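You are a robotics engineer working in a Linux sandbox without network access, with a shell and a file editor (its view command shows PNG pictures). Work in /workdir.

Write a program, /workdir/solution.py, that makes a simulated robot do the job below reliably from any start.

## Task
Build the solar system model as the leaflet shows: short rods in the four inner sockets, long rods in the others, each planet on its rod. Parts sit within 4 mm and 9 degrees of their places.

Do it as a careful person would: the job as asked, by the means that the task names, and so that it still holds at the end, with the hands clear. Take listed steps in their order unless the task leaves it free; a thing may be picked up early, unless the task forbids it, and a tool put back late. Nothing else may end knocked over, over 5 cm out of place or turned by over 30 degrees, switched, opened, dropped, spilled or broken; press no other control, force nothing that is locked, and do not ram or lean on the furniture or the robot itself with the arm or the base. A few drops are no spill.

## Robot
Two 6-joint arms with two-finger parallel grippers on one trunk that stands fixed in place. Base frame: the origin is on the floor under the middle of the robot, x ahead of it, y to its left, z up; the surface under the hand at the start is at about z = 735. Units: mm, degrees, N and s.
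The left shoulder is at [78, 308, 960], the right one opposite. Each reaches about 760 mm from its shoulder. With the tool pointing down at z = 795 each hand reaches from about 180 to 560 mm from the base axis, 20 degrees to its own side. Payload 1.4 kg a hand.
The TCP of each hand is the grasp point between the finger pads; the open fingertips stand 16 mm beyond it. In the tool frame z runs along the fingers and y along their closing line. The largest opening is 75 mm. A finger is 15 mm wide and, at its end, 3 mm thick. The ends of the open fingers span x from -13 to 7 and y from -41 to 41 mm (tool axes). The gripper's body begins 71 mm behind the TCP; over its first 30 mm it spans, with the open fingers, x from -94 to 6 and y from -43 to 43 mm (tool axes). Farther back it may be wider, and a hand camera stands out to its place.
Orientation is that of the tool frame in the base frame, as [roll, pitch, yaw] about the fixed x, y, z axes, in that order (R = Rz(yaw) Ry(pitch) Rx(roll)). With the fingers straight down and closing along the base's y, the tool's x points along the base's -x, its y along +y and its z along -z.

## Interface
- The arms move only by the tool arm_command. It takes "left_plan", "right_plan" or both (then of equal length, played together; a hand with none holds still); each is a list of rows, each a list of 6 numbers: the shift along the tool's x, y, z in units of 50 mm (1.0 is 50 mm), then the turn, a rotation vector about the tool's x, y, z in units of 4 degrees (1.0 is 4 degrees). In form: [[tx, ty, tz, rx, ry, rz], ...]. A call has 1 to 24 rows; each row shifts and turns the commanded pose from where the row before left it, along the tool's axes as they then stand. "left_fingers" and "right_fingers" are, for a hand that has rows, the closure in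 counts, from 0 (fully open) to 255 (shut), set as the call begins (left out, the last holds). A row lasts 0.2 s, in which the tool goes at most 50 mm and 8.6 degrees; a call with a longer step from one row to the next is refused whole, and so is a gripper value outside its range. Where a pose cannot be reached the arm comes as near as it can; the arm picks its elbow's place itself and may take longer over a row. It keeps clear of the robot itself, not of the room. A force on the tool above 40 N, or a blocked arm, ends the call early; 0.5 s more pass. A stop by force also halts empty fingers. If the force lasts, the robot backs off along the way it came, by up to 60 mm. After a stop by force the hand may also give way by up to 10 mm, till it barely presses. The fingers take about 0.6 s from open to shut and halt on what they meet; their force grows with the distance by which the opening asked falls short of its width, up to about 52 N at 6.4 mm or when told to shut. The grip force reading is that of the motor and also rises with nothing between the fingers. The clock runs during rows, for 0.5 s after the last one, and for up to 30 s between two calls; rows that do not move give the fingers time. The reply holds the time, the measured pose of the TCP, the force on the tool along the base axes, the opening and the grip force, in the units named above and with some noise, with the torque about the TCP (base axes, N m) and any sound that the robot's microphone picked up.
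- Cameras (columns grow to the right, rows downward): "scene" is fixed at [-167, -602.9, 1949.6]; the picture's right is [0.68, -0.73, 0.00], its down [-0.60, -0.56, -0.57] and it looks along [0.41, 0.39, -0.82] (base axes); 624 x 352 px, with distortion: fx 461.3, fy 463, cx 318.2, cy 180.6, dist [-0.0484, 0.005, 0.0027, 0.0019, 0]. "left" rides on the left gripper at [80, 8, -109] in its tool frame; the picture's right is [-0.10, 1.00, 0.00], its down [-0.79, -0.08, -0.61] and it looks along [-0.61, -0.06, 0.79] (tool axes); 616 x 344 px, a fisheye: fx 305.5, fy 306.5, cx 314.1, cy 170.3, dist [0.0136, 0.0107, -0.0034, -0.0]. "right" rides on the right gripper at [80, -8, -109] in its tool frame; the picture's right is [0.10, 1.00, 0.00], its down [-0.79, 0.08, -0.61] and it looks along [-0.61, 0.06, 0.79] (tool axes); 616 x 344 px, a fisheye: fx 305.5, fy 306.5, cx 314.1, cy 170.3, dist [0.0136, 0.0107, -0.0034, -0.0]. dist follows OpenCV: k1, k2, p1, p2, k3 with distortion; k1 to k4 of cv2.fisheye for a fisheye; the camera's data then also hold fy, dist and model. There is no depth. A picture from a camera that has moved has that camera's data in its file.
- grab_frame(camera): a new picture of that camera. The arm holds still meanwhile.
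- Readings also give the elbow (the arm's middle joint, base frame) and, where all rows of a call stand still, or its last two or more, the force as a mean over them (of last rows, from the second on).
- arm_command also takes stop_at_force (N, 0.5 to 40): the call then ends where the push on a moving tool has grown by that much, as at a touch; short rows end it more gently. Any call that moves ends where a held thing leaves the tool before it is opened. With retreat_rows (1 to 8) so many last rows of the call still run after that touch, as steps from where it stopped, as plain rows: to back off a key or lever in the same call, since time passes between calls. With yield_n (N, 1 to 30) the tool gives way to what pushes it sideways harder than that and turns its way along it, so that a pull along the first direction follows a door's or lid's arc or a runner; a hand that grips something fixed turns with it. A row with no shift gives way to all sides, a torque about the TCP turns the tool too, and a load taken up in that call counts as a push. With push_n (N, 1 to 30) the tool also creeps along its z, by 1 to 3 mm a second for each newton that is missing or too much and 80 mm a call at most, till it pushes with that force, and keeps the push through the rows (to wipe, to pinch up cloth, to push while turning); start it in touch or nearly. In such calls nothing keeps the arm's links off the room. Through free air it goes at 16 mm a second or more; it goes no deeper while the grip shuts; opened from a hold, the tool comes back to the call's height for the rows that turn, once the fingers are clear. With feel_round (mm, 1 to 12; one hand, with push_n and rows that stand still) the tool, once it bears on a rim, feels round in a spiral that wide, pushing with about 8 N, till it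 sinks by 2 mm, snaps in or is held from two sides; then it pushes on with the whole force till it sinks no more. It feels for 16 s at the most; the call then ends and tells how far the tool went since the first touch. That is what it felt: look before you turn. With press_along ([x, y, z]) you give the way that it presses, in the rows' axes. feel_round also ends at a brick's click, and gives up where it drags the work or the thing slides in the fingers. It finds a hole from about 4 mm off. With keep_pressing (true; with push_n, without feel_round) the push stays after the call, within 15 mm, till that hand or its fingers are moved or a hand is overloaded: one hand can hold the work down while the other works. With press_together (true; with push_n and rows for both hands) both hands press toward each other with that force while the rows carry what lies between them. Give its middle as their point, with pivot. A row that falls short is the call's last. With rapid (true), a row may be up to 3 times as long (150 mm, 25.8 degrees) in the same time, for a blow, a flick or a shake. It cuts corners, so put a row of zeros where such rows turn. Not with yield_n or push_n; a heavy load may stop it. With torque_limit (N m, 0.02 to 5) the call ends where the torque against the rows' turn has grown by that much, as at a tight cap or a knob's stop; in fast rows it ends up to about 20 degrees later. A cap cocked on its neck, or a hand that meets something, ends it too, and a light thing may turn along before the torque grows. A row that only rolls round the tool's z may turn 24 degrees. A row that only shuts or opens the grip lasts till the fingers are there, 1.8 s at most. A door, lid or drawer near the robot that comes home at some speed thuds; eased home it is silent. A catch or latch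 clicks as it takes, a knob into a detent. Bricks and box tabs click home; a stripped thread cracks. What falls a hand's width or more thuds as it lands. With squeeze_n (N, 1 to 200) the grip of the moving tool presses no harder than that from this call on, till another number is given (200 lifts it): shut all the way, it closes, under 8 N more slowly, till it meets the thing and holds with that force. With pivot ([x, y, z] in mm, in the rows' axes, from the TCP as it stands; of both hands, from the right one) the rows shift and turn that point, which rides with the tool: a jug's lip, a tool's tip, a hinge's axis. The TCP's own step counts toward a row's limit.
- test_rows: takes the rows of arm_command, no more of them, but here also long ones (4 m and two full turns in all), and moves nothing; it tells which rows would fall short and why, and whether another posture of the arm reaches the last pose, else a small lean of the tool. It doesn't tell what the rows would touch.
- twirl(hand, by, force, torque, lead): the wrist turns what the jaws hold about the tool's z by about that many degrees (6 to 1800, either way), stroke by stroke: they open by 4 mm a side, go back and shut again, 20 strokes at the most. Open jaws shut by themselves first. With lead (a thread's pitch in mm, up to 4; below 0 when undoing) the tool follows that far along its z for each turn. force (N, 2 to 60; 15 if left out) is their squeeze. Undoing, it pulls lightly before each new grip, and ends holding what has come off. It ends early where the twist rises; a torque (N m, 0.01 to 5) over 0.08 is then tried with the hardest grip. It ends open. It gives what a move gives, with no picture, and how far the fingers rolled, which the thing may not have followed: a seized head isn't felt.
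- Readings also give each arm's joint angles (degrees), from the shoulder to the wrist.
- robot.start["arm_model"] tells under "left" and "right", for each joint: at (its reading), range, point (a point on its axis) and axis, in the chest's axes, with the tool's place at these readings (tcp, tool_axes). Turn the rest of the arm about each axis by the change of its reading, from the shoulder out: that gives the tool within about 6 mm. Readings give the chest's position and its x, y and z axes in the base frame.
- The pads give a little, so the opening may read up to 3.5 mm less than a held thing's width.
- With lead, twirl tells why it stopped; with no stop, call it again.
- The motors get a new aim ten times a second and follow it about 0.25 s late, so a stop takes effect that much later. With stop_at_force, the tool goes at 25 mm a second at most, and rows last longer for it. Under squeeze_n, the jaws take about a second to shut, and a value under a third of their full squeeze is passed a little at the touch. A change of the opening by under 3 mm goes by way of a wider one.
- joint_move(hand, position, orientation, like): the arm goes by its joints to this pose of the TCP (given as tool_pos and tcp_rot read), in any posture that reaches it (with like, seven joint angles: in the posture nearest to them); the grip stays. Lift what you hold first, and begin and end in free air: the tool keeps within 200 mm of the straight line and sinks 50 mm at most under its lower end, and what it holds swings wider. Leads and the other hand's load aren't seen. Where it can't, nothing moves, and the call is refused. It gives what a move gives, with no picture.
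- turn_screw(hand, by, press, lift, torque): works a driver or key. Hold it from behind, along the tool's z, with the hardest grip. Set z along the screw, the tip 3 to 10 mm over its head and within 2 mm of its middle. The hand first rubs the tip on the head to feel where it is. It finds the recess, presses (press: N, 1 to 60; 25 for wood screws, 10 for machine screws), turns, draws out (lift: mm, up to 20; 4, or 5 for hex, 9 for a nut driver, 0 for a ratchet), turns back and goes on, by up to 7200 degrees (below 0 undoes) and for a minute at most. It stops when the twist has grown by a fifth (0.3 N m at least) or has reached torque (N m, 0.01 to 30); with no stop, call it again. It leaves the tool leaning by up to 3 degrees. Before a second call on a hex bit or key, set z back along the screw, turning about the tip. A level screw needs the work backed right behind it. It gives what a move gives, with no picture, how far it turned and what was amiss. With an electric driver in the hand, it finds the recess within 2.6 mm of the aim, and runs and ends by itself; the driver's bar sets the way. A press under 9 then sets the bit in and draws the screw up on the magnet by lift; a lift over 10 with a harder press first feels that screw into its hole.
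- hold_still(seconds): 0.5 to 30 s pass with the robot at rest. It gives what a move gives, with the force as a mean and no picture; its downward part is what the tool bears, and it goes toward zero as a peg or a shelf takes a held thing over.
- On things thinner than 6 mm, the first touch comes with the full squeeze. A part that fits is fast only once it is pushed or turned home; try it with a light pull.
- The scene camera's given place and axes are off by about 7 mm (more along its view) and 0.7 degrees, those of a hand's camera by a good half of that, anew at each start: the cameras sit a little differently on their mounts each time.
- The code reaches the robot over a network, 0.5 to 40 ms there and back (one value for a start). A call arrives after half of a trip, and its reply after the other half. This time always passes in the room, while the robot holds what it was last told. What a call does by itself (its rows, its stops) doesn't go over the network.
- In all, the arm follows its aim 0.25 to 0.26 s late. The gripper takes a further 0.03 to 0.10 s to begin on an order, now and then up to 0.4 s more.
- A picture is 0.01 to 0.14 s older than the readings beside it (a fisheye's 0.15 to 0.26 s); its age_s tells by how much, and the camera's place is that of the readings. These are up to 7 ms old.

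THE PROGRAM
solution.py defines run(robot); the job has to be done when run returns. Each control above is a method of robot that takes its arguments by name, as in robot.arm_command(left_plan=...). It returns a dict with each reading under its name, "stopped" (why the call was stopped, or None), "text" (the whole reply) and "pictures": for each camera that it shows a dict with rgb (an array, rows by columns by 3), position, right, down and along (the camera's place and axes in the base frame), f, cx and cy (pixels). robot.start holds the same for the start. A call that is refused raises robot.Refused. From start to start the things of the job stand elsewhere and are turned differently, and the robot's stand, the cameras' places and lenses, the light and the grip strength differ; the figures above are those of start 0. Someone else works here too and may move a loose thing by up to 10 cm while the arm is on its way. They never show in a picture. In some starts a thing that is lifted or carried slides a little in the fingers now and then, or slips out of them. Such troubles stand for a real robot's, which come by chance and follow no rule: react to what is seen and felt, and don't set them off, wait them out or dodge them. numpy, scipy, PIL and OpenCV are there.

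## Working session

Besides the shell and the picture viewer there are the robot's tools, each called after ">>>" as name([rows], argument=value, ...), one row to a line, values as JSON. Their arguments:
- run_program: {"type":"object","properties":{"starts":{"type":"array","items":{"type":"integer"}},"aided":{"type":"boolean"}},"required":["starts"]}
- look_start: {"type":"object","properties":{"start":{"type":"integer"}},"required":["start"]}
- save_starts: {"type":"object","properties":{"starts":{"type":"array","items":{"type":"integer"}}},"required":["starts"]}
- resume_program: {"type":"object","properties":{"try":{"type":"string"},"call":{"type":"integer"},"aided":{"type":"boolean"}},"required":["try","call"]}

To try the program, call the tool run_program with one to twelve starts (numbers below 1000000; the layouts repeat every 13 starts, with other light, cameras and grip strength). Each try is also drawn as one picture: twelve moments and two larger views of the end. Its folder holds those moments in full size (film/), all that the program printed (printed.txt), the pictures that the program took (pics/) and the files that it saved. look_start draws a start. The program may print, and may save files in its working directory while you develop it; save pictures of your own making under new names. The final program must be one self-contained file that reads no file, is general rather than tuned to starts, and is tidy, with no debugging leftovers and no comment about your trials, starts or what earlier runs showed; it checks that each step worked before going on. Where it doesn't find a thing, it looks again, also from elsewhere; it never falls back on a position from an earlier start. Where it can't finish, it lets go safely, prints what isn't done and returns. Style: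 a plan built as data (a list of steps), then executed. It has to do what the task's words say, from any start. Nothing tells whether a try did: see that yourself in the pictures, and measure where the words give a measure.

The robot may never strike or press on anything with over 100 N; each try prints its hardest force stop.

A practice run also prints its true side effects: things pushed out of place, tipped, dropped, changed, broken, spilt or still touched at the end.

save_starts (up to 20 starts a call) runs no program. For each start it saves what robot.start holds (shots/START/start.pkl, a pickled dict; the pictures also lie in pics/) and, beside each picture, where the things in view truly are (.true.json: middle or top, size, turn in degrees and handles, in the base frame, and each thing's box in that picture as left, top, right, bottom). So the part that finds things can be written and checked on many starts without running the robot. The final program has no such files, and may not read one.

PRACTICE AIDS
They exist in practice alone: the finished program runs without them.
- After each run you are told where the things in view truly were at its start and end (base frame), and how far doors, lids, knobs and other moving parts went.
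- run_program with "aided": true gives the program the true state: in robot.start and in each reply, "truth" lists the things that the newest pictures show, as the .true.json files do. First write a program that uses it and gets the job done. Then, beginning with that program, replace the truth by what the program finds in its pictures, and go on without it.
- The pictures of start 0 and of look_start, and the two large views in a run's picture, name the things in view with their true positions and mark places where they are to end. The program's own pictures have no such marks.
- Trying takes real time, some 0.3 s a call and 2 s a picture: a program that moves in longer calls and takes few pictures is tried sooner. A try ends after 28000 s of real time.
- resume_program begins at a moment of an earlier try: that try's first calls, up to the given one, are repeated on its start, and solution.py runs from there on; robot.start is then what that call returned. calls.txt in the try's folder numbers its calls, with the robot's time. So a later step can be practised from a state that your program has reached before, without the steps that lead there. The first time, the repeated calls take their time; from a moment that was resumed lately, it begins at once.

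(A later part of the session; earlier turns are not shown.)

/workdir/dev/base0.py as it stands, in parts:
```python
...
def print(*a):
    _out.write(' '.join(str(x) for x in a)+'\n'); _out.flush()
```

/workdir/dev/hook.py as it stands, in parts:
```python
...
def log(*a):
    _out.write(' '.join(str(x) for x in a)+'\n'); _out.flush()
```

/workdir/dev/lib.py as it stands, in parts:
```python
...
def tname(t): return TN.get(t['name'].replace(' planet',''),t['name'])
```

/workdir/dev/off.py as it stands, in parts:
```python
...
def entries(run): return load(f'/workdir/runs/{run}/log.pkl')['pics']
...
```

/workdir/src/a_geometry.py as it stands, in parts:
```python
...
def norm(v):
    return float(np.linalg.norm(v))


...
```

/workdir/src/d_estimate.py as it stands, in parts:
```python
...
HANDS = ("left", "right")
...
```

View /workdir/v/a.png

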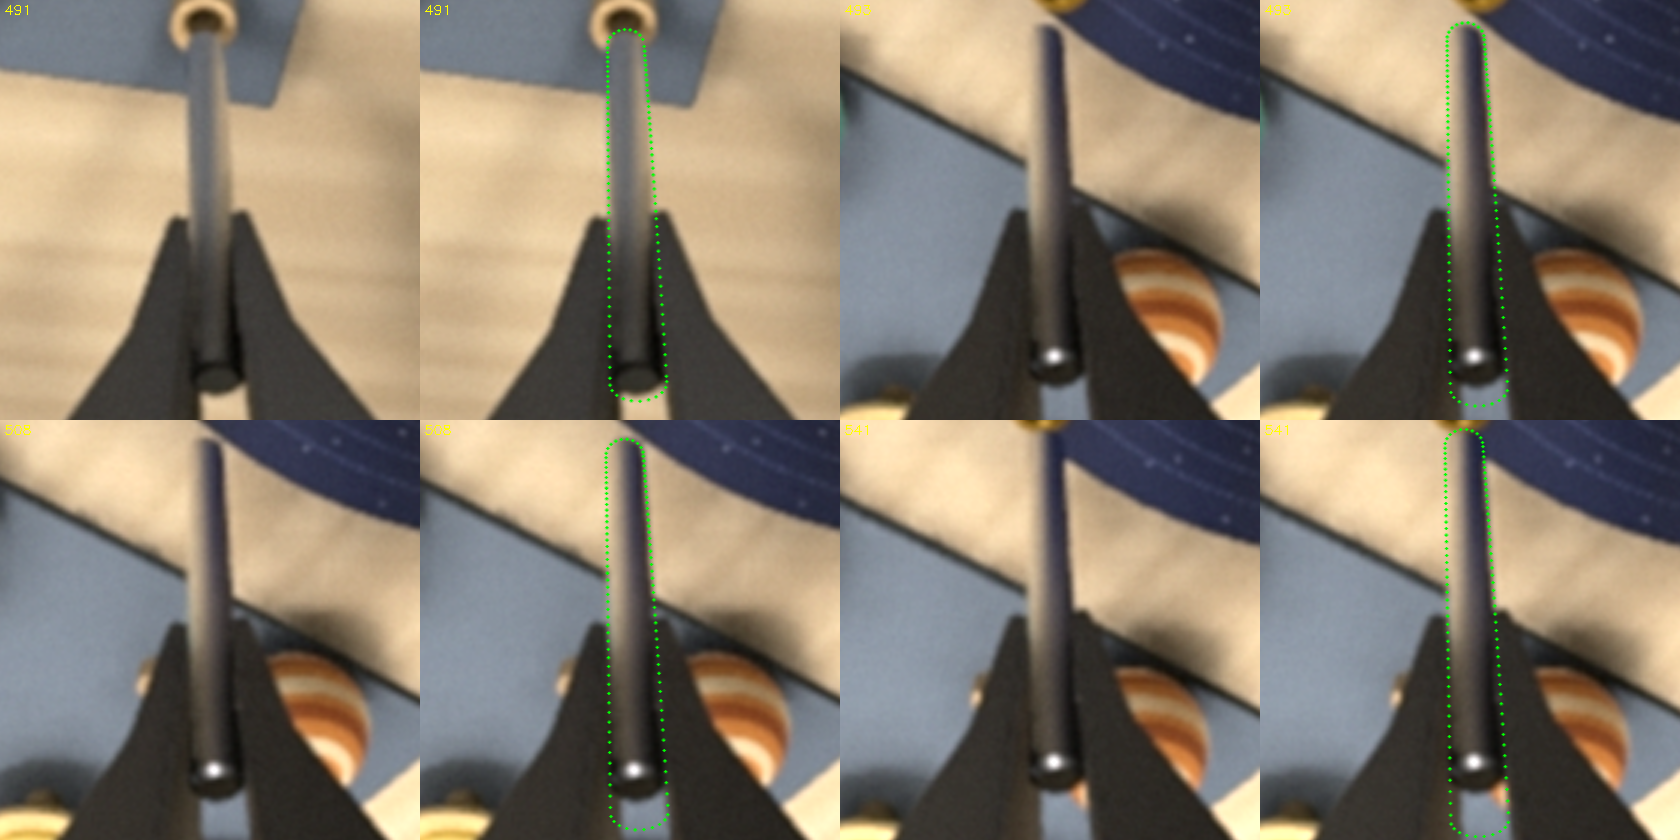

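```bash
cd /workdir/dev; cat > w2.py <<'E'
from off import *
for f in sorted(glob.glob(f'/workdir/runs/{sys.argv[1]}_start*/log.pkl')):
    run=f.split('/')[-2]; E=entries(run); out=[]; last=None
    for e,nx in zip(E,E[1:]):
        H=[p for p in e['parts'] if p[1] in HANDS]
        if not H or e['tag']!='seat' or last=='seat': last=e['tag']; continue
        last=e['tag']; p=H[0]; T=[t for t in e['truth'] if tname(t)==p[0]]
        if not T: continue
        t=min(T,key=lambda t:norm(t['centre']-p[2]))
        out.append(f"{p[0][0] if 'rod' in p[0] else p[0][:2]}{p[2][2]-t['centre'][2]:+.0f}"+(f"/{t['tilt']}" if t['tilt']>1 else ''))
    print(run[-2:],' '.join(out[:45]))
E
python3 w2.py 022; grep -n "def hold_of\|def fit_held\|def watch" -A28 ../src_bak1/m_job.py | head -70
```

```text
52 s-0 s+0 s-0/2 s-0 Me-1 Ve-0 Ea-1/2 Ma-1/2 l+1 l-1 l+0 l-0 l-0 l-0 Ju-0/41 Ju-0/41 Ju-0/41 Ju+0/129 Ju+0/129 Ju-0/129 Ju-0 Sa-1 Ur-1
53 s-1 s+1 s+0/2 s+0 Me-1 Ve-1 Ea-1 Ma-0/161 Ma-1/162 Ma-1/162 Ma-1 l+3 l+3 l+1 l-2 l+0 l+1 Ju-0/4 Ju-0/4 Ur-1 l+0 l+1 l+1 l+1 l+0 Sa-0
54 s-0 s-0 s-1/2 s+1 s+0/4 s+2 s+1/2 Me-1/2 Ve-1 Ea-1 Ma-3 l-0 l-1 l-2 l-0 l+1 l+0/2 l+1 Ju-0 Sa-1 Sa-1 Ur-1
55 s-1 s-0/2 s-1/2 s+0 Me-1 Ve-2 Ea-2/4 Ma-2/2 l+0 l-0 l+1 l+0 l-1 Ju-0 Sa-0 Ur-1/46 Ur-1/46 Ur-1/45 Ur-0
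56 s-1 s-0/2 s-0/2 s+0 s+1/2 Me-1 Ve-1/62 Ve-0/62 Ve+0/62 Ve-1 Ea-1 l-1 l-1/2 l-1 l+0 Ju-0 Sa-1 Ur-1 s+1 s+1 s-1/3 s+0/2 s+0/2 s+0/2 s-0 s-1 Ma-2
57 s+1 s-0/2 s+0/2 s-1 s+1 Me-0 Ve-1 Ea-0 Ma-2 l+0 l-0 l+0 l-1 l+1 l-0 l-0 Ju-0 Sa-1 Ur-0
58 s-1 s-1/2 s-0 s-0 Me-1 Ve-1 Ea-0 Ma-0/2 l-1/2 l-2 l-1/2 l-1 l-1 l-1 Ju-0 Sa-1 Ur-1
59 s-1 s-1/2 s-0 s-1 s-0 Me-2 Ve-2 Ea-1/154 Ea-1/154 Ea-1/154 Ea-2 Ma-2/2 l-1 l-0 l+1 l-0 l+4 l+5 l+5/2 l+6/2 l+8/4 l+10/6 l+9/6 l+9/5 l+6/6 l+8/5 l+9/13 l+14/8 l+14/9 l+12/8 l+13/9 l+14/9 l+13/8 l+17 l+14 l+18/7 l+16/9 l+12/15 l+13/11 l+14/11 l+14/9 l+14/13 l+15/3 l+12/22 l+11/22
61 s-1 s-1/2 s-1 s-0 Ve-0 Ea-2/3 Ma-2 l+2 l-0 l+3 l-1/2 Ju+0/2 Sa-1 Ur-1
62 s-0 s+0 s-0 s-1 s-0/2 s-0 Me-1 Ve-2 Ea-1 Ma-2/3 l+2 l-1 l+3 l+0 l+0 Ju+0/2 Sa-1 Ur-1
63 s-1 s-0/2 s-1 s+0/2 Me-1 Ve-1 Ea-0 Ma-3 Ma-3 l+0 l-1 l-2/2 l-2 l-1/2 l-0 l-1 Ju+0 Sa-1 Ur-0
64 s-0 s+0 s+0/2 s-0 s-1 Me-2 Ve-1 Ea-2 Ma-2 l-0 l-0 l+0 l-1 Ju+1/106 Ju+0/106 Ju+0/106 Ju-1/2 Sa-1/2 Ur-1
107:    def watch(self, hand, needed=None):
108-        """Looks at what the hand holds and at what lies beyond it."""
109-        self.check_load(hand)
110-        part, view = hand.load, self.look(hand, needed)
111-        pose, degrees = hand.pose @ part.grasped, 3.0 if part.width > 2 * part.radius else 0.1
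112-        fit = fit_part(self.world, view, part, pose, 2.0, degrees)
113-        if fit.share > 0.5 and isinstance(part, Planet):
114-            pose = agreed([fit], pose, 0.7, degrees, 0.15)
115-            part.put(self.world, hand.name, pose[:3, 3], pose[:3, 2])
116-
117-    # ---- fitting a part
118-
119-    def place_of(self, part, name):
120-        """Where the middle of this rod or planet is to end."""
121-        foot = Base.SOCKET_TOP - Rod.depth
122-        if isinstance(part, Planet):
123-            foot += self.standing[name].length - part.depth
124-        return carry(self.world.axes(BASE.name), at(SOCKETS[name], foot + part.drop))
125-
126-    def seat(self, hand, R, name):
127-        part = hand.load
128-        R = swing(R @ part.axis, UP) @ R
129-
130-        def pose(height, offset=0):
131-            return frame(R, self.place_of(part, name) + UP * height + offset - R @ part.middle)
132-
133-        def miss(offset=0):
134-            middle, axis = part.where(self.world)
135-            return middle - axis * part.drop - (self.place_of(part, name) + offset - UP * part.drop)
```

```bash
cd /workdir; wc -l src/*.py; cat src/m_job.py
```

```text
   178 src/a_geometry.py
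   169 src/b_edges.py
   102 src/c_kinematics.py
   120 src/d_estimate.py
    55 src/e_hand_shape.py
   180 src/f_things.py
   118 src/g_world.py
   179 src/h_hand.py
   136 src/i_parts.py
   247 src/j_finding.py
   280 src/l_planning.py
   419 src/m_job.py
    34 src/z_main.py
  2217 total


# ---------------------------------------------------------------- the job

VANTAGES = [("right", (330, -350, 960), 80, 0, OPEN), ("right", (400, -330, 970), 0, 10, 0),
            ("right", (420, -170, 1000), 15, 25, 0), ("right", (330, -70, 980), 25, 5, 0),
            ("left", (350, 90, 980), -20, 5, OPEN), ("left", (340, 260, 990), 0, 5, 0),
            ("left", (420, 130, 1010), -10, 25, 0)]
SWEEPS = [(0, 0, 0), (-60, -50, 10), (10, 50, -20)]
SEARCH_ORDER = ("Uranus", "Neptune", "Saturn", "Mars", "Jupiter", "Earth", "Mercury", "Venus")
NEAR = [(0, 0), (0, 0), (-1.3, 0)]
WIDE = [(0, 0), (1.3, 0), (-2.6, 0), (2.6, 0), (0, 1.2), (0, -1.2), (-3.9, 0), (3.9, 0)]


class Job:
    def __init__(self, robot):
        chest = np.array([0.0, 0.0, 960.0])
        self.estimate = Estimate({name: Chain(robot.start["arm_model"][name], chest) for name in HANDS})
        self.world = World(self.estimate)
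        self.hands = self.world.hands = {name: Hand(robot, name, self.estimate) for name in HANDS}
        self.rods, self.planets = kit()
        self.world.parts = self.rods + list(self.planets.values())
        self.strayed = set()

    # ---- getting about

    def other(self, hand):
        return next(other for other in self.hands.values() if other is not hand)

    def travel(self, hand, pose, fingers=None, alone=True):
        """Takes a hand to a pose through free air; the other one makes room first, unless both are needed."""
        if alone and self.other(hand).busy:
            self.park(self.other(hand))
        hand.busy, fingers = True, None if hand.load else fingers
        balls = np.vstack([hand_balls(max(hand.width, fingers or 0))] + ([hand.load.balls()] if hand.load else []))
        for pace in (1.0, 0.5, 0.5):
            route = plan_route(hand, Room(self.world, hand=self.other(hand)), hand.joints_for(pose), balls)
            hand.glide(route, pace, fingers=fingers)
            if norm(gap(hand.pose, pose)[:3]) < 10:
                break
        if not hand.reached(pose, 10):
            raise Trouble("the arm does not get there")

    def park(self, hand):
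        self.travel(hand, frame(aimed(0, 5), [290, 470 * hand.side, 1020]), alone=False)
        hand.busy = False

    # ---- looking

    def look(self, hand, strict=False):
        """Takes a picture and corrects the estimate by it. When strict, all fixtures must be in their places."""
        view = hand.look()
        for fixture in (BASE, RACK, TRAY):
            if self.estimate.knows(fixture.name) and fixture not in self.strayed:
                fit = self.world.track(view, fixture)
                if fit.seen > 90 and fit.share < 0.35:
                    self.strayed.add(fixture)
        if strict and self.strayed:
            raise Trouble("something is not where it was")
        return self.world.place(view)

    def examine(self, point):
        """Takes a close look at a point from above."""
        options = {hand: plan_look(self.world, hand, point) for hand in self.hands.values()}
        hand = min(options, key=lambda hand: options[hand][0] + 0.7 * (not hand.busy) + 3 * bool(hand.load))
        if not np.isfinite(options[hand][0]):
            raise Unreachable("there is no way to look at it")
        self.travel(hand, options[hand][1], 0)
        return self.look(hand, strict=True)

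    def sweep(self, shift=(0, 0, 0)):
        """Takes pictures of the whole table."""
        views = []
        for name, position, yaw, pitch, fingers in VANTAGES:
            with contextlib.suppress(Unreachable):
                self.travel(self.hands[name], frame(aimed(yaw, pitch), np.add(position, shift)), fingers)
                views.append(self.look(self.hands[name]))
        return views

    def locate(self, fixture, views):
        """Finds a fixture anew, in these pictures or else in further ones."""
        for shift in [None] + SWEEPS[1:]:
            views = views if shift is None else self.sweep(shift)
            if self.world.locate(fixture, views):
                self.strayed.discard(fixture)
                return
            self.strayed.add(fixture)
        raise Trouble(f"the {fixture.name} is not to be found")

    def survey(self):
        """Calibrates the cameras and finds everything on the table."""
        views = self.sweep()
        for hand in self.hands.values():
            hand.calibrate([view for view in views if view.hand == hand.name])
        for fixture in (BASE, TRAY, RACK, LEAFLET):
            self.locate(fixture, views)
        views = [self.world.place(view) for view in views]
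        ends = sorted((HOLDERS[:4], HOLDERS[4:]), key=lambda end: sum(tallness(self.world, views, seat) for seat in end))
        for rod, holder in zip(self.rods, ends[0] + ends[1]):
            rod.settle(self.world, holder)
        for name in SEARCH_ORDER:
            for pose in search_planet(self.world, views, self.planets[name])[:1]:
                self.lay(self.planets[name], pose)

    # ---- keeping track of the planets

    def lay(self, planet, pose):
        """Enters a planet as lying about here: on a peg, the tray, the base or the table."""
        middle, axis = pose[:3, 3].copy(), pose[:3, 2] if angle(pose[:3, 2], UP) > 12 else UP
        for peg in PEGS:
            if norm((peg.middle(self.world, planet) - middle)[:2]) < 12:
                return planet.settle(self.world, peg)
        floor = floor_under(self.world, middle[None])[0]
        middle[2] = (floor if np.isfinite(floor) else TABLE) + planet.height(angle(axis, UP))
        planet.put(self.world, TRAY.name if floor == TABLE + TRAY.TOP else "table", middle, axis)

    def confirm(self, planet):
        """Takes a close look at a planet's place. Returns the picture; a planet that doesn't show there is lost."""
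        view = self.examine(planet.where(self.world)[0])
        for mm in (6, 3):
            pose, match = check_part(self.world, view, planet, mm)
            if match is None or match < 0.45:
                planet.lose()
                break
            self.lay(planet, pose)
        return view

    def find_planet(self, planet, views=()):
        """Looks for a planet, in these pictures first and then from all round."""
        for shift in [None] + SWEEPS:
            views = views if shift is None else self.sweep(shift)
            for pose in search_planet(self.world, views, planet)[:3] if views else ():
                self.lay(planet, pose)
                with contextlib.suppress(Unreachable):
                    self.confirm(planet)
                    if planet.bearer:
                        return
                planet.lose()
        raise Trouble(f"{planet.name} is not to be found")

    def make_sure_of(self, planet):
        """Checks where a planet and its loose neighbours lie now."""
        if not planet.bearer:
            return self.find_planet(planet)
        point = planet.where(self.world)[0]
        view, gone = self.confirm(planet), []
        for other in self.planets.values():
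            if other is not planet and self.loose(other) and norm(other.where(self.world)[0] - point) < 190:
                pose, match = check_part(self.world, view, other, 4)
                if match is not None and match < 0.3:
                    other.lose()
                    gone.append(other)
                elif match is not None and match > 0.6:
                    self.lay(other, pose)
        if not planet.bearer:
            self.find_planet(planet, [view])
        for other in gone:
            with contextlib.suppress(Trouble):
                self.find_planet(other, [view])

    @staticmethod
    def loose(planet):
        return planet.bearer in ("table", TRAY.name)

    # ---- taking a part and knowing how it is held

    def check_load(self, hand):
        if hand.load and hand.width < 3:
            hand.load.lose()
            hand.load = None
            raise Trouble("the part has left the fingers")

    def pick(self, grasp):
        hand, part = grasp.hand, grasp.part
        if hand is None:
            raise Unreachable("there is no way to take it")
        self.travel(hand, shifted(grasp.pose(self.world), -STANDOFF * grasp.R[:, 2]), grasp.opening)
        view = self.look(hand, strict=True)
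        if isinstance(part, Planet):
            pose, match = check_part(self.world, view, part, 5)
            if match is not None and match < 0.35:
                part.lose()
                raise Trouble(f"{part.name} is not where it was")
            if not part.seat or norm(gap(pose, part.pose(self.world))[:3]) > 3.5:
                part.put(self.world, part.bearer, pose[:3, 3], pose[:3, 2])
        doubt = 0.8 if part.seat else 2.5
        hand.line(grasp.pose(self.world))
        if not hand.reached(grasp.pose(self.world), 7):
            hand.back_off()
            raise Trouble(f"the hand does not get to the {part.name}")
        hand.grip(0)
        if abs(hand.width + 1.3 - part.width) > 4.5:
            hand.grip(grasp.opening)
            hand.back_off()
            part.lose()
            raise Trouble(f"the fingers did not close on the {part.name}")
        self.look(hand)
        part.put(self.world, hand.name, *part.where(self.world))
        part.middle[1] = 0
        part.axis = unit(part.axis * [1, not part.level_grip, 1])
        hand.load, upright = part, hand.pose[2, :3]
        hand.line(shifted(hand.pose, UP * (part.depth + 14)), 0.15)
        self.watch(hand, (doubt, upright))
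        return hand

    def watch(self, hand, fresh=None):
        """Looks at what the hand holds and at what lies beyond it, and follows a part that has slid or turned.

        For a part just taken, fresh gives the doubt of its level place and the tool's axis that was upright.
        """
        self.check_load(hand)
        part, view = hand.load, self.look(hand, strict=not fresh)
        tool = hand.pose
        doubt, upright = fresh or (0.6, tool[2, :3])
        upright = unit(upright * [1, 0, 1])
        axes = tool[:3, :3] @ np.column_stack([np.cross([0, 1, 0], upright), [0, 1, 0], upright])
        pose = part.pose(self.world)
        if isinstance(part, Planet):
            spread = spread_of((doubt, 0.15, 0.9 if fresh else 2.0), (0.1, part.sway, 0.1), axes)
        else:
            spread = pivoted(spread_of((0.4, 0.15, 1.5), (0.2, 3.0, 0.1), axes), pose[:3, 3] - carry(tool, Rod.CONTACT))
        fit = fit_part(self.world, view, part, pose, 3 * spread)
        if fit.share > 0.6 and fit.match > 0.4:
            seen = agreed([fit], pose, spread, 0.2, pose[:3, 3] - view.pose[:3, 3])
            foot = -UP * part.drop
            if fresh and isinstance(part, Planet) or norm(carry(seen, foot) - carry(pose, foot)) > 0.9:
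                part.put(self.world, hand.name, seen[:3, 3], seen[:3, 2])

    def inspect(self, hand):
        """Shows the held planet to the other hand's camera to find its hole. Returns how far it was from its guess."""
        planet, other = hand.load, self.other(hand)
        R, stage = aimed(-45 * other.side, 60), np.array([300.0, 60.0 * other.side, 1070.0])
        mount = self.estimate.mount[other.name]
        post = frame(R, stage - R @ carry(mount, 270 * unit([0, -0.28, 1])))
        sights = []
        for way in (-90, -35, 50):
            R = turns_about(turn([0, 1, 0], way) @ UP, unit(carry(post, mount[:3, 3]) - stage))
            p = stage - R @ planet.middle
            pose = cheapest(R, p, awkwardness(hand, Room(self.world), R, p, hand.width, margin=0.3), "show it")
            self.travel(hand, pose, alone=not sights)
            if not sights:
                sights.append(sight_of(self.world, self.look(hand), planet, 1.5))
                self.travel(other, post, 0, alone=False)
            self.check_load(hand)
            sights.append(sight_of(self.world, self.look(other), planet, 4.0))
        self.park(other)
        axis = find_hole(planet, sights, hand.width)
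        off = angle(axis, planet.axis)
        if off > 4:
            planet.axis = axis
        return off

    # ---- putting a part somewhere

    def release(self, hand):
        part = hand.load
        hand.grip(opening_for(part))
        part.put(self.world, "table", *part.where(self.world))
        hand.load = None
        hand.back_off()

    def set_down(self, hand, taker):
        """Sets the held planet down at a free place, as upright as the hold allows."""
        planet, pose = hand.load, plan_rest(self.world, hand, taker)
        self.travel(hand, shifted(pose, UP * 25))
        self.watch(hand)
        hand.stroke(shifted(pose, UP * 5), 0.6)
        hand.press(pose[2, 3] - 3)
        self.release(hand)
        self.lay(planet, planet.pose(self.world))

    def seat(self, hand, seat, offsets):
        """Lowers the load into a seat, aiming off by each of these offsets in turn. Returns whether it went home."""
        part, world = hand.load, self.world
        R = plan_hold(world, hand, seat.middle(world, part))[:3, :3]
        aside = unit(R[:, 1] * [1, 1, 0])
        ahead = np.cross(aside, UP)
        hover = part.depth + (28 if isinstance(part, Rod) else 18)

        def pose(offset):
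            upright = swing(R @ part.axis, UP) @ R
            return frame(upright, seat.middle(world, part) + offset - upright @ part.middle)

        def miss():
            middle, axis = part.where(world)
            return middle - axis * part.drop - (seat.middle(world, part) - UP * part.drop)

        self.travel(hand, pose(UP * hover))
        strokes = 0
        for forward, sideways in offsets:
            self.watch(hand)
            offset = (forward - R[:, 2] @ ahead) * ahead + sideways * aside
            for count in range(6):
                strokes += 1
                hand.stroke(pose(offset + UP * (part.depth + (3 if strokes > 1 else 5))), max(1 / strokes, 0.35))
                self.look(hand, strict=True)
                if norm((miss() - offset)[:2]) < 0.6 + 0.1 * count:
                    break
            height = hand.press(hand.pose[2, 3] - miss()[2], part.depth - 4)
            self.check_load(hand)
            if abs(height) < 3.5:
                self.release(hand)
                part.settle(world, seat)
                match = check_part(world, self.look(hand), part, 1.5)[1]
                if match is not None and match < 0.3:
                    part.lose()
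                    raise Trouble(f"the {part.name} did not stay")
                return True
            hand.line(shifted(hand.pose, UP * (hover - height)), 0.15, trust=0)
        return False

    # ---- the steps

    def occupant(self, seat):
        return next((part for part in self.world.parts if part.seat is seat), None)

    def stand_rod(self, name, kind):
        seat = ROD_SEATS[name]
        hand = next((hand for hand in self.hands.values() if hand.load), None) or self.fetch_rod(seat, kind)
        if not self.seat(hand, seat, NEAR + WIDE[1:]):
            raise Trouble("the rod does not go into its socket")

    def fetch_rod(self, seat, kind):
        """Takes a rod for a socket; one that is awkward to bring there changes hands in a free holder first."""
        rods = [rod for rod in self.rods if rod.name == kind and rod.bearer and rod.seat not in ROD_SEATS.values()]
        if not rods:
            raise Trouble("no rod is left")
        axes, later = seating_costs(self.world, rods[0], seat.middle(self.world, rods[0]))
        grasp = best_grasp(self.world, rods, axes, later)
        if grasp.cost > 1.8:
            relay = plan_relay(self.world, rods, [free for free in HOLDERS if not self.occupant(free)], axes, later)
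            if relay[0].cost + 1.2 < grasp.cost:
                if not self.seat(self.pick(relay[0]), relay[1], NEAR + WIDE[1:]):
                    raise Trouble("the rod does not go into the holder")
                grasp = best_grasp(self.world, rods, axes, later)
        return self.pick(grasp)

    def mount_planet(self, name, kind):
        planet, rod = self.planets[kind], self.occupant(ROD_SEATS[name])
        if rod is None:
            raise Trouble("its rod is not there")
        seat = Seat(BASE, SOCKETS[name], rod.seat.point[2] + rod.length - planet.depth)
        axes, later = seating_costs(self.world, planet, seat.middle(self.world, planet))
        taker = min(later, key=lambda hand: later[hand].min())
        for moves in range(7):
            self.make_sure_of(planet)
            upright = angle(planet.where(self.world)[1], UP) < 12
            grasp = best_grasp(self.world, [planet], axes, later) if upright else Grasp()
            least = later[taker].min() + (1.2 if moves == 0 else 4.0)
            shift = plan_shift(self.world, planet, taker) if grasp.cost > least + 0.4 else Grasp()
            if shift.cost + least < grasp.cost:
                hand = self.pick(shift)
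                if not upright:
                    self.inspect(hand)
            else:
                hand = self.pick(grasp)
                if self.seat(hand, seat, NEAR) or self.inspect(hand) < 9 and self.seat(hand, seat, WIDE):
                    return
            self.set_down(hand, taker)
        raise Trouble("it does not go on its rod")

    def recover(self):
        """Gets clear after a trouble, and finds out what has changed."""
        for hand in self.hands.values():
            if hand.load:
                hand.grip(0)
                with contextlib.suppress(Trouble):
                    self.check_load(hand)
                    hand.line(shifted(hand.pose, UP * 25), 0.15)
        if self.strayed:
            views = self.sweep()
            for fixture in list(self.strayed):
                self.locate(fixture, views)
        for hand in self.hands.values():
            if isinstance(hand.load, Planet):
                self.set_down(hand, hand)

    def let_go(self):
        """Puts away whatever the hands still hold."""
        for hand in self.hands.values():
            for holder in [free for free in HOLDERS if not self.occupant(free)]:
                with contextlib.suppress(Trouble):
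                    if isinstance(hand.load, Rod):
                        self.seat(hand, holder, NEAR)
                    elif hand.load:
                        self.set_down(hand, hand)

    def holds(self, step):
        """Whether what a step is to bring about is so, as far as is known."""
        if step.action == "stand_rod":
            return self.occupant(ROD_SEATS[step.socket]) is not None
        return self.planets[step.part].bearer == BASE.name

    def attempt(self, step):
        """Does a step, and tries again after a trouble."""
        for tries in range(5):
            try:
                if tries or self.strayed:
                    self.recover()
                if not self.holds(step):
                    getattr(self, step.action)(step.socket, step.part)
                return
            except Trouble as trouble:
                print(f"{step}: {trouble}")
        self.let_go()

    def review(self):
        """Looks at the model from two sides, and forgets the planets that are not on their rods after all."""
        views = []
        for hand in self.hands.values():
            with contextlib.suppress(Unreachable):
                cost, pose = plan_look(self.world, hand, carry(self.world.axes(BASE.name), UP * 80))
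                self.travel(hand, pose, 0)
                views.append(self.look(hand))
        for planet in self.planets.values():
            if planet.bearer == BASE.name:
                matches = [check_part(self.world, view, planet, 2.5)[1] for view in views]
                if max([match for match in matches if match is not None], default=1) < 0.3:
                    planet.lose()
```

```bash
cd /workdir; cat src/z_main.py src/h_hand.py
```

```text
# ---------------------------------------------------------------- the plan

class Step(collections.namedtuple("Step", "action socket part")):
    def __str__(self):
        if self.action == "stand_rod":
            return f"a {self.part} in the socket of {self.socket}"
        return f"{self.part} on its rod"


INNER, OUTER = ("Mercury", "Venus", "Earth", "Mars"), ("Jupiter", "Saturn", "Uranus", "Neptune")
PLAN = ([Step("stand_rod", name, "short rod") for name in INNER] + [Step("mount_planet", name, name) for name in INNER]
        + [Step("stand_rod", name, "long rod") for name in OUTER] + [Step("mount_planet", name, name) for name in OUTER])


def run(robot):
    job = Job(robot)
    try:
        job.survey()
        for _ in range(2):
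            for step in PLAN:
                job.attempt(step)
            job.review()
            if all(map(job.holds, PLAN)):
                break
    except Trouble as trouble:
        print(f"Stopped: {trouble}")
    job.let_go()
    for hand in job.hands.values():
        with contextlib.suppress(Trouble):
            job.park(hand)
    undone = [str(step) for step in PLAN if not job.holds(step)]
    print("Not done: " + "; ".join(undone) if undone else "The model is built.")


# ---------------------------------------------------------------- moving one hand

STANDOFF = 45.0


class Trouble(Exception):
    """A step did not go as planned."""


class Unreachable(Trouble):
    """No way was found for a move, and nothing has moved."""


class Hand:
    """Drives one arm. Its joints trail their command by a play, which every move takes up beforehand."""

    PLAY = np.radians([0.25, 0.70, 0.43, 0.36, 0.41, 0.35])
    ROW_MM, ROW_DEGREES, ROWS, SETTLE = 40.0, 7.0, 24, 2

    def __init__(self, robot, name, estimate):
        self.robot, self.name, self.estimate = robot, name, estimate
        self.chain = estimate.chains[name]
        self.side = 1 if name == "left" else -1
        self.load, self.busy, self.balked = None, True, []
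        self.take(robot.start)
        self.command = self.q.copy()
        self.given_mount = inv(self.read) @ Picture(robot.start["pictures"][name]).given
        self.balance = np.ones(3)
        estimate.mount[name] = self.given_mount

    def calibrate(self, views):
        """Learns from these views how the camera sits beside the fingers and what colour cast it has."""
        spread = np.diag([3.5, 2.5, 5.0] + [0.3 * DEGREE] * 3) ** 2
        nominal = inv(self.given_mount)
        prior, pose = np.linalg.inv(spread), nominal
        for reaches in ((20, 14, 10, 8, 6, 4, 3, 2), (4, 3, 2)):
            information, pull = prior, np.zeros(6)
            for view in views:
                dark = -np.log(cv2.GaussianBlur(view.raw, (0, 0), 0.7).max(2) + 10) / 0.6
                fit = fit_pose(view, pose, spread, lambda eye: finger_outline(view.width), reaches, dark)
                if fit.share > 0.6:
                    information = information + fit.information
                    pull = pull + fit.pull + fit.information @ gap(fit.pose, nominal)
            pose = nudged(nominal, np.linalg.solve(information, pull))
        self.estimate.mount[self.name] = inv(pose)
        table = np.mgrid[300:700:8.0, -600:350:8.0, TABLE:TABLE + 1].reshape(3, -1).T
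        colours = np.vstack([view.sample(pixels[view.inside(pixels)], view.raw) for view in views
                             for pixels in [view.project(table)] if view.inside(pixels).any()])
        self.balance = WOOD / np.median(colours[colours.sum(1) > np.median(colours.sum(1))], 0)
        for view in views:
            view.prepare(self.balance, inv(pose))

    def look(self):
        view = View(self.robot.grab_frame(camera=self.name)["pictures"][self.name], self)
        self.read, self.q = view.read, self.chain.solve(view.read)
        return view

    def take(self, reply):
        self.reply = reply
        self.read = frame(from_euler(reply[self.name + "_tcp_rot"]), reply[self.name + "_tool_pos"])
        self.q = self.chain.solve(self.read)
        self.width = reply[self.name + "_gripper_width"]
        self.force = np.array(reply[self.name + "_force"], float)

    @property
    def pose(self):
        """Where the tool truly is."""
        return self.estimate.true_tool(self.name, self.read)[0]

    def joints_for(self, pose):
        return self.chain.solve(self.estimate.reading_for(self.name, pose))

    def rows(self, commands):
        """The rows that lead the command through these joint angles."""
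        rows, last = [], self.chain.forward(self.command)[0]
        for q in commands:
            pose = self.chain.forward(q)[0]
            step = gap(pose, last)
            count = int(max(norm(step[:3]) / 49, norm(step[3:]) / DEGREE / 8.4)) + 1
            for _ in range(count):
                R = last[:3, :3].T
                rows.append(np.concatenate([R @ step[:3] / 50, R @ step[3:] / DEGREE / 4]) / count)
                last = nudged(last, step / count)
        return [[float(value) for value in row] for row in rows]

    def send(self, commands, fingers=None, **options):
        """Plays joint commands as they are."""
        rows = self.rows(commands)
        if fingers is not None:
            options[self.name + "_fingers"] = int(round(np.clip(255 * (1 - fingers / OPEN), 0, 255)))
        for first in range(0, len(rows), self.ROWS):
            try:
                self.take(self.robot.arm_command(**{self.name + "_plan": rows[first:first + self.ROWS]}, **options))
            except self.robot.Refused as refusal:
                raise Trouble(f"a move was refused: {refusal}") from None
            if self.reply["stopped"]:
                self.command = self.q.copy()
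                raise Trouble(self.reply["stopped"])
        self.command = np.array(commands[-1])

    def follow(self, path, trust, **options):
        """Leads the joints along a path. That share of the miss at its end is put down to the command."""
        lag, anchor, commands = np.clip(self.command - self.q, -self.PLAY, self.PLAY), self.q.copy(), []
        for q in path:
            share = np.clip(np.abs(q - anchor) / (0.08 * DEGREE), 0, 1) ** 2
            lag = lag + share * (np.sign(q - anchor) * self.PLAY - lag)
            anchor = np.where(share >= 1, q, anchor)
            commands.append(q + lag)
        self.send(commands + commands[-1:] * self.SETTLE, **options)
        miss = gap(self.read, self.chain.forward(path[-1])[0])
        self.command += (1.0 if trust and norm(miss[:3]) > 5 else trust) * (self.q - path[-1])

    def glide(self, corners, pace=1.0, trust=0.6, **options):
        """Goes through these joint angles, starting and ending each call gently."""
        corners = np.array([self.q, *corners])
        steps = [gap(self.chain.forward(b)[0], self.chain.forward(a)[0]) for a, b in zip(corners, corners[1:])]
        lengths = [max(norm(s[:3]) / self.ROW_MM, norm(s[3:]) / DEGREE / self.ROW_DEGREES,
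                       np.abs(d).max() / DEGREE / 9, 1e-6) for s, d in zip(steps, np.diff(corners, axis=0))]
        along = np.concatenate([[0], np.cumsum(lengths)]) / pace
        calls = int(along[-1] / (self.ROWS - self.SETTLE - 4)) + 1
        rows = np.arange(int(along[-1] / calls) + 4)
        speeds = np.minimum(np.minimum(rows + 0.5, rows[::-1] + 0.4) / 2, 1)
        for call in range(calls):
            marks = (call + np.cumsum(speeds) / speeds.sum()) * along[-1] / calls
            self.follow(np.stack([np.interp(marks, along, column) for column in corners.T], 1), trust, **options)

    def line(self, pose, pace=0.25, **options):
        """Takes the tool straight to a pose."""
        start = self.pose
        way = gap(pose, start)
        count = int(max(norm(way[:3]) / 15, norm(way[3:]) / DEGREE / 5)) + 1
        self.glide([self.joints_for(nudged(start, way * (i + 1) / count)) for i in range(count)], pace, **options)

    def back_off(self):
        self.line(shifted(self.pose, -STANDOFF * self.pose[:3, 2]))

    def reached(self, pose, mm):
        """Whether the tool has come this near to a pose; one that it hasn't is not planned for again."""
        if norm(gap(self.pose, pose)[:3]) > mm:
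            self.balked.append(pose)
            return False
        return True

    def stroke(self, pose, trust):
        """Comes down to a pose with a run-up for every joint, so that each arrives from the same side."""
        end, top = self.joints_for(pose), self.joints_for(shifted(pose, UP * 9))
        way = np.where(np.abs(end - top) > 0.03 * DEGREE, np.sign(end - top), 1) * 0.7 * DEGREE
        rise = pose[2, 3] + 9 - self.pose[2, 3]
        start = self.joints_for(shifted(self.pose, UP * max(rise, rise / 2)))
        self.follow([start] + [top - way * k for k in (1, 1, 0.6, 0.25, 0)]
                    + [top + (end - top) * k for k in (0.3, 0.6, 0.85, 1)], trust)

    def lower(self, mm):
        """Goes on down after a stroke. Returns how far the tool went."""
        start = self.pose
        way = self.joints_for(shifted(start, -UP * mm)) - self.joints_for(start)
        shares = np.linspace(0, 1, int(mm / 2.5) + 2)[1:]
        self.send([self.command + way * share for share in [*shares, *[1] * self.SETTLE]])
        return start[2, 3] - self.pose[2, 3]

    def press(self, end, sliding=0.0):
        """Goes down gently till something holds the tool up. Returns how high it is over the height end.

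        Within sliding of the end it pushes a little harder, against the friction in a hole.
        """
        short = 0.0
        while True:
            height = self.pose[2, 3] - end
            limit = 5.5 if 3 < height < sliding else 3.3
            if short > limit or height < -4:
                return height
            step = min(limit + 1.2 - short, 5.0)
            short += step - self.lower(step)

    def grip(self, width):
        """Moves the fingers with the arm at ease."""
        self.send([self.q] * 3, fingers=width)
```

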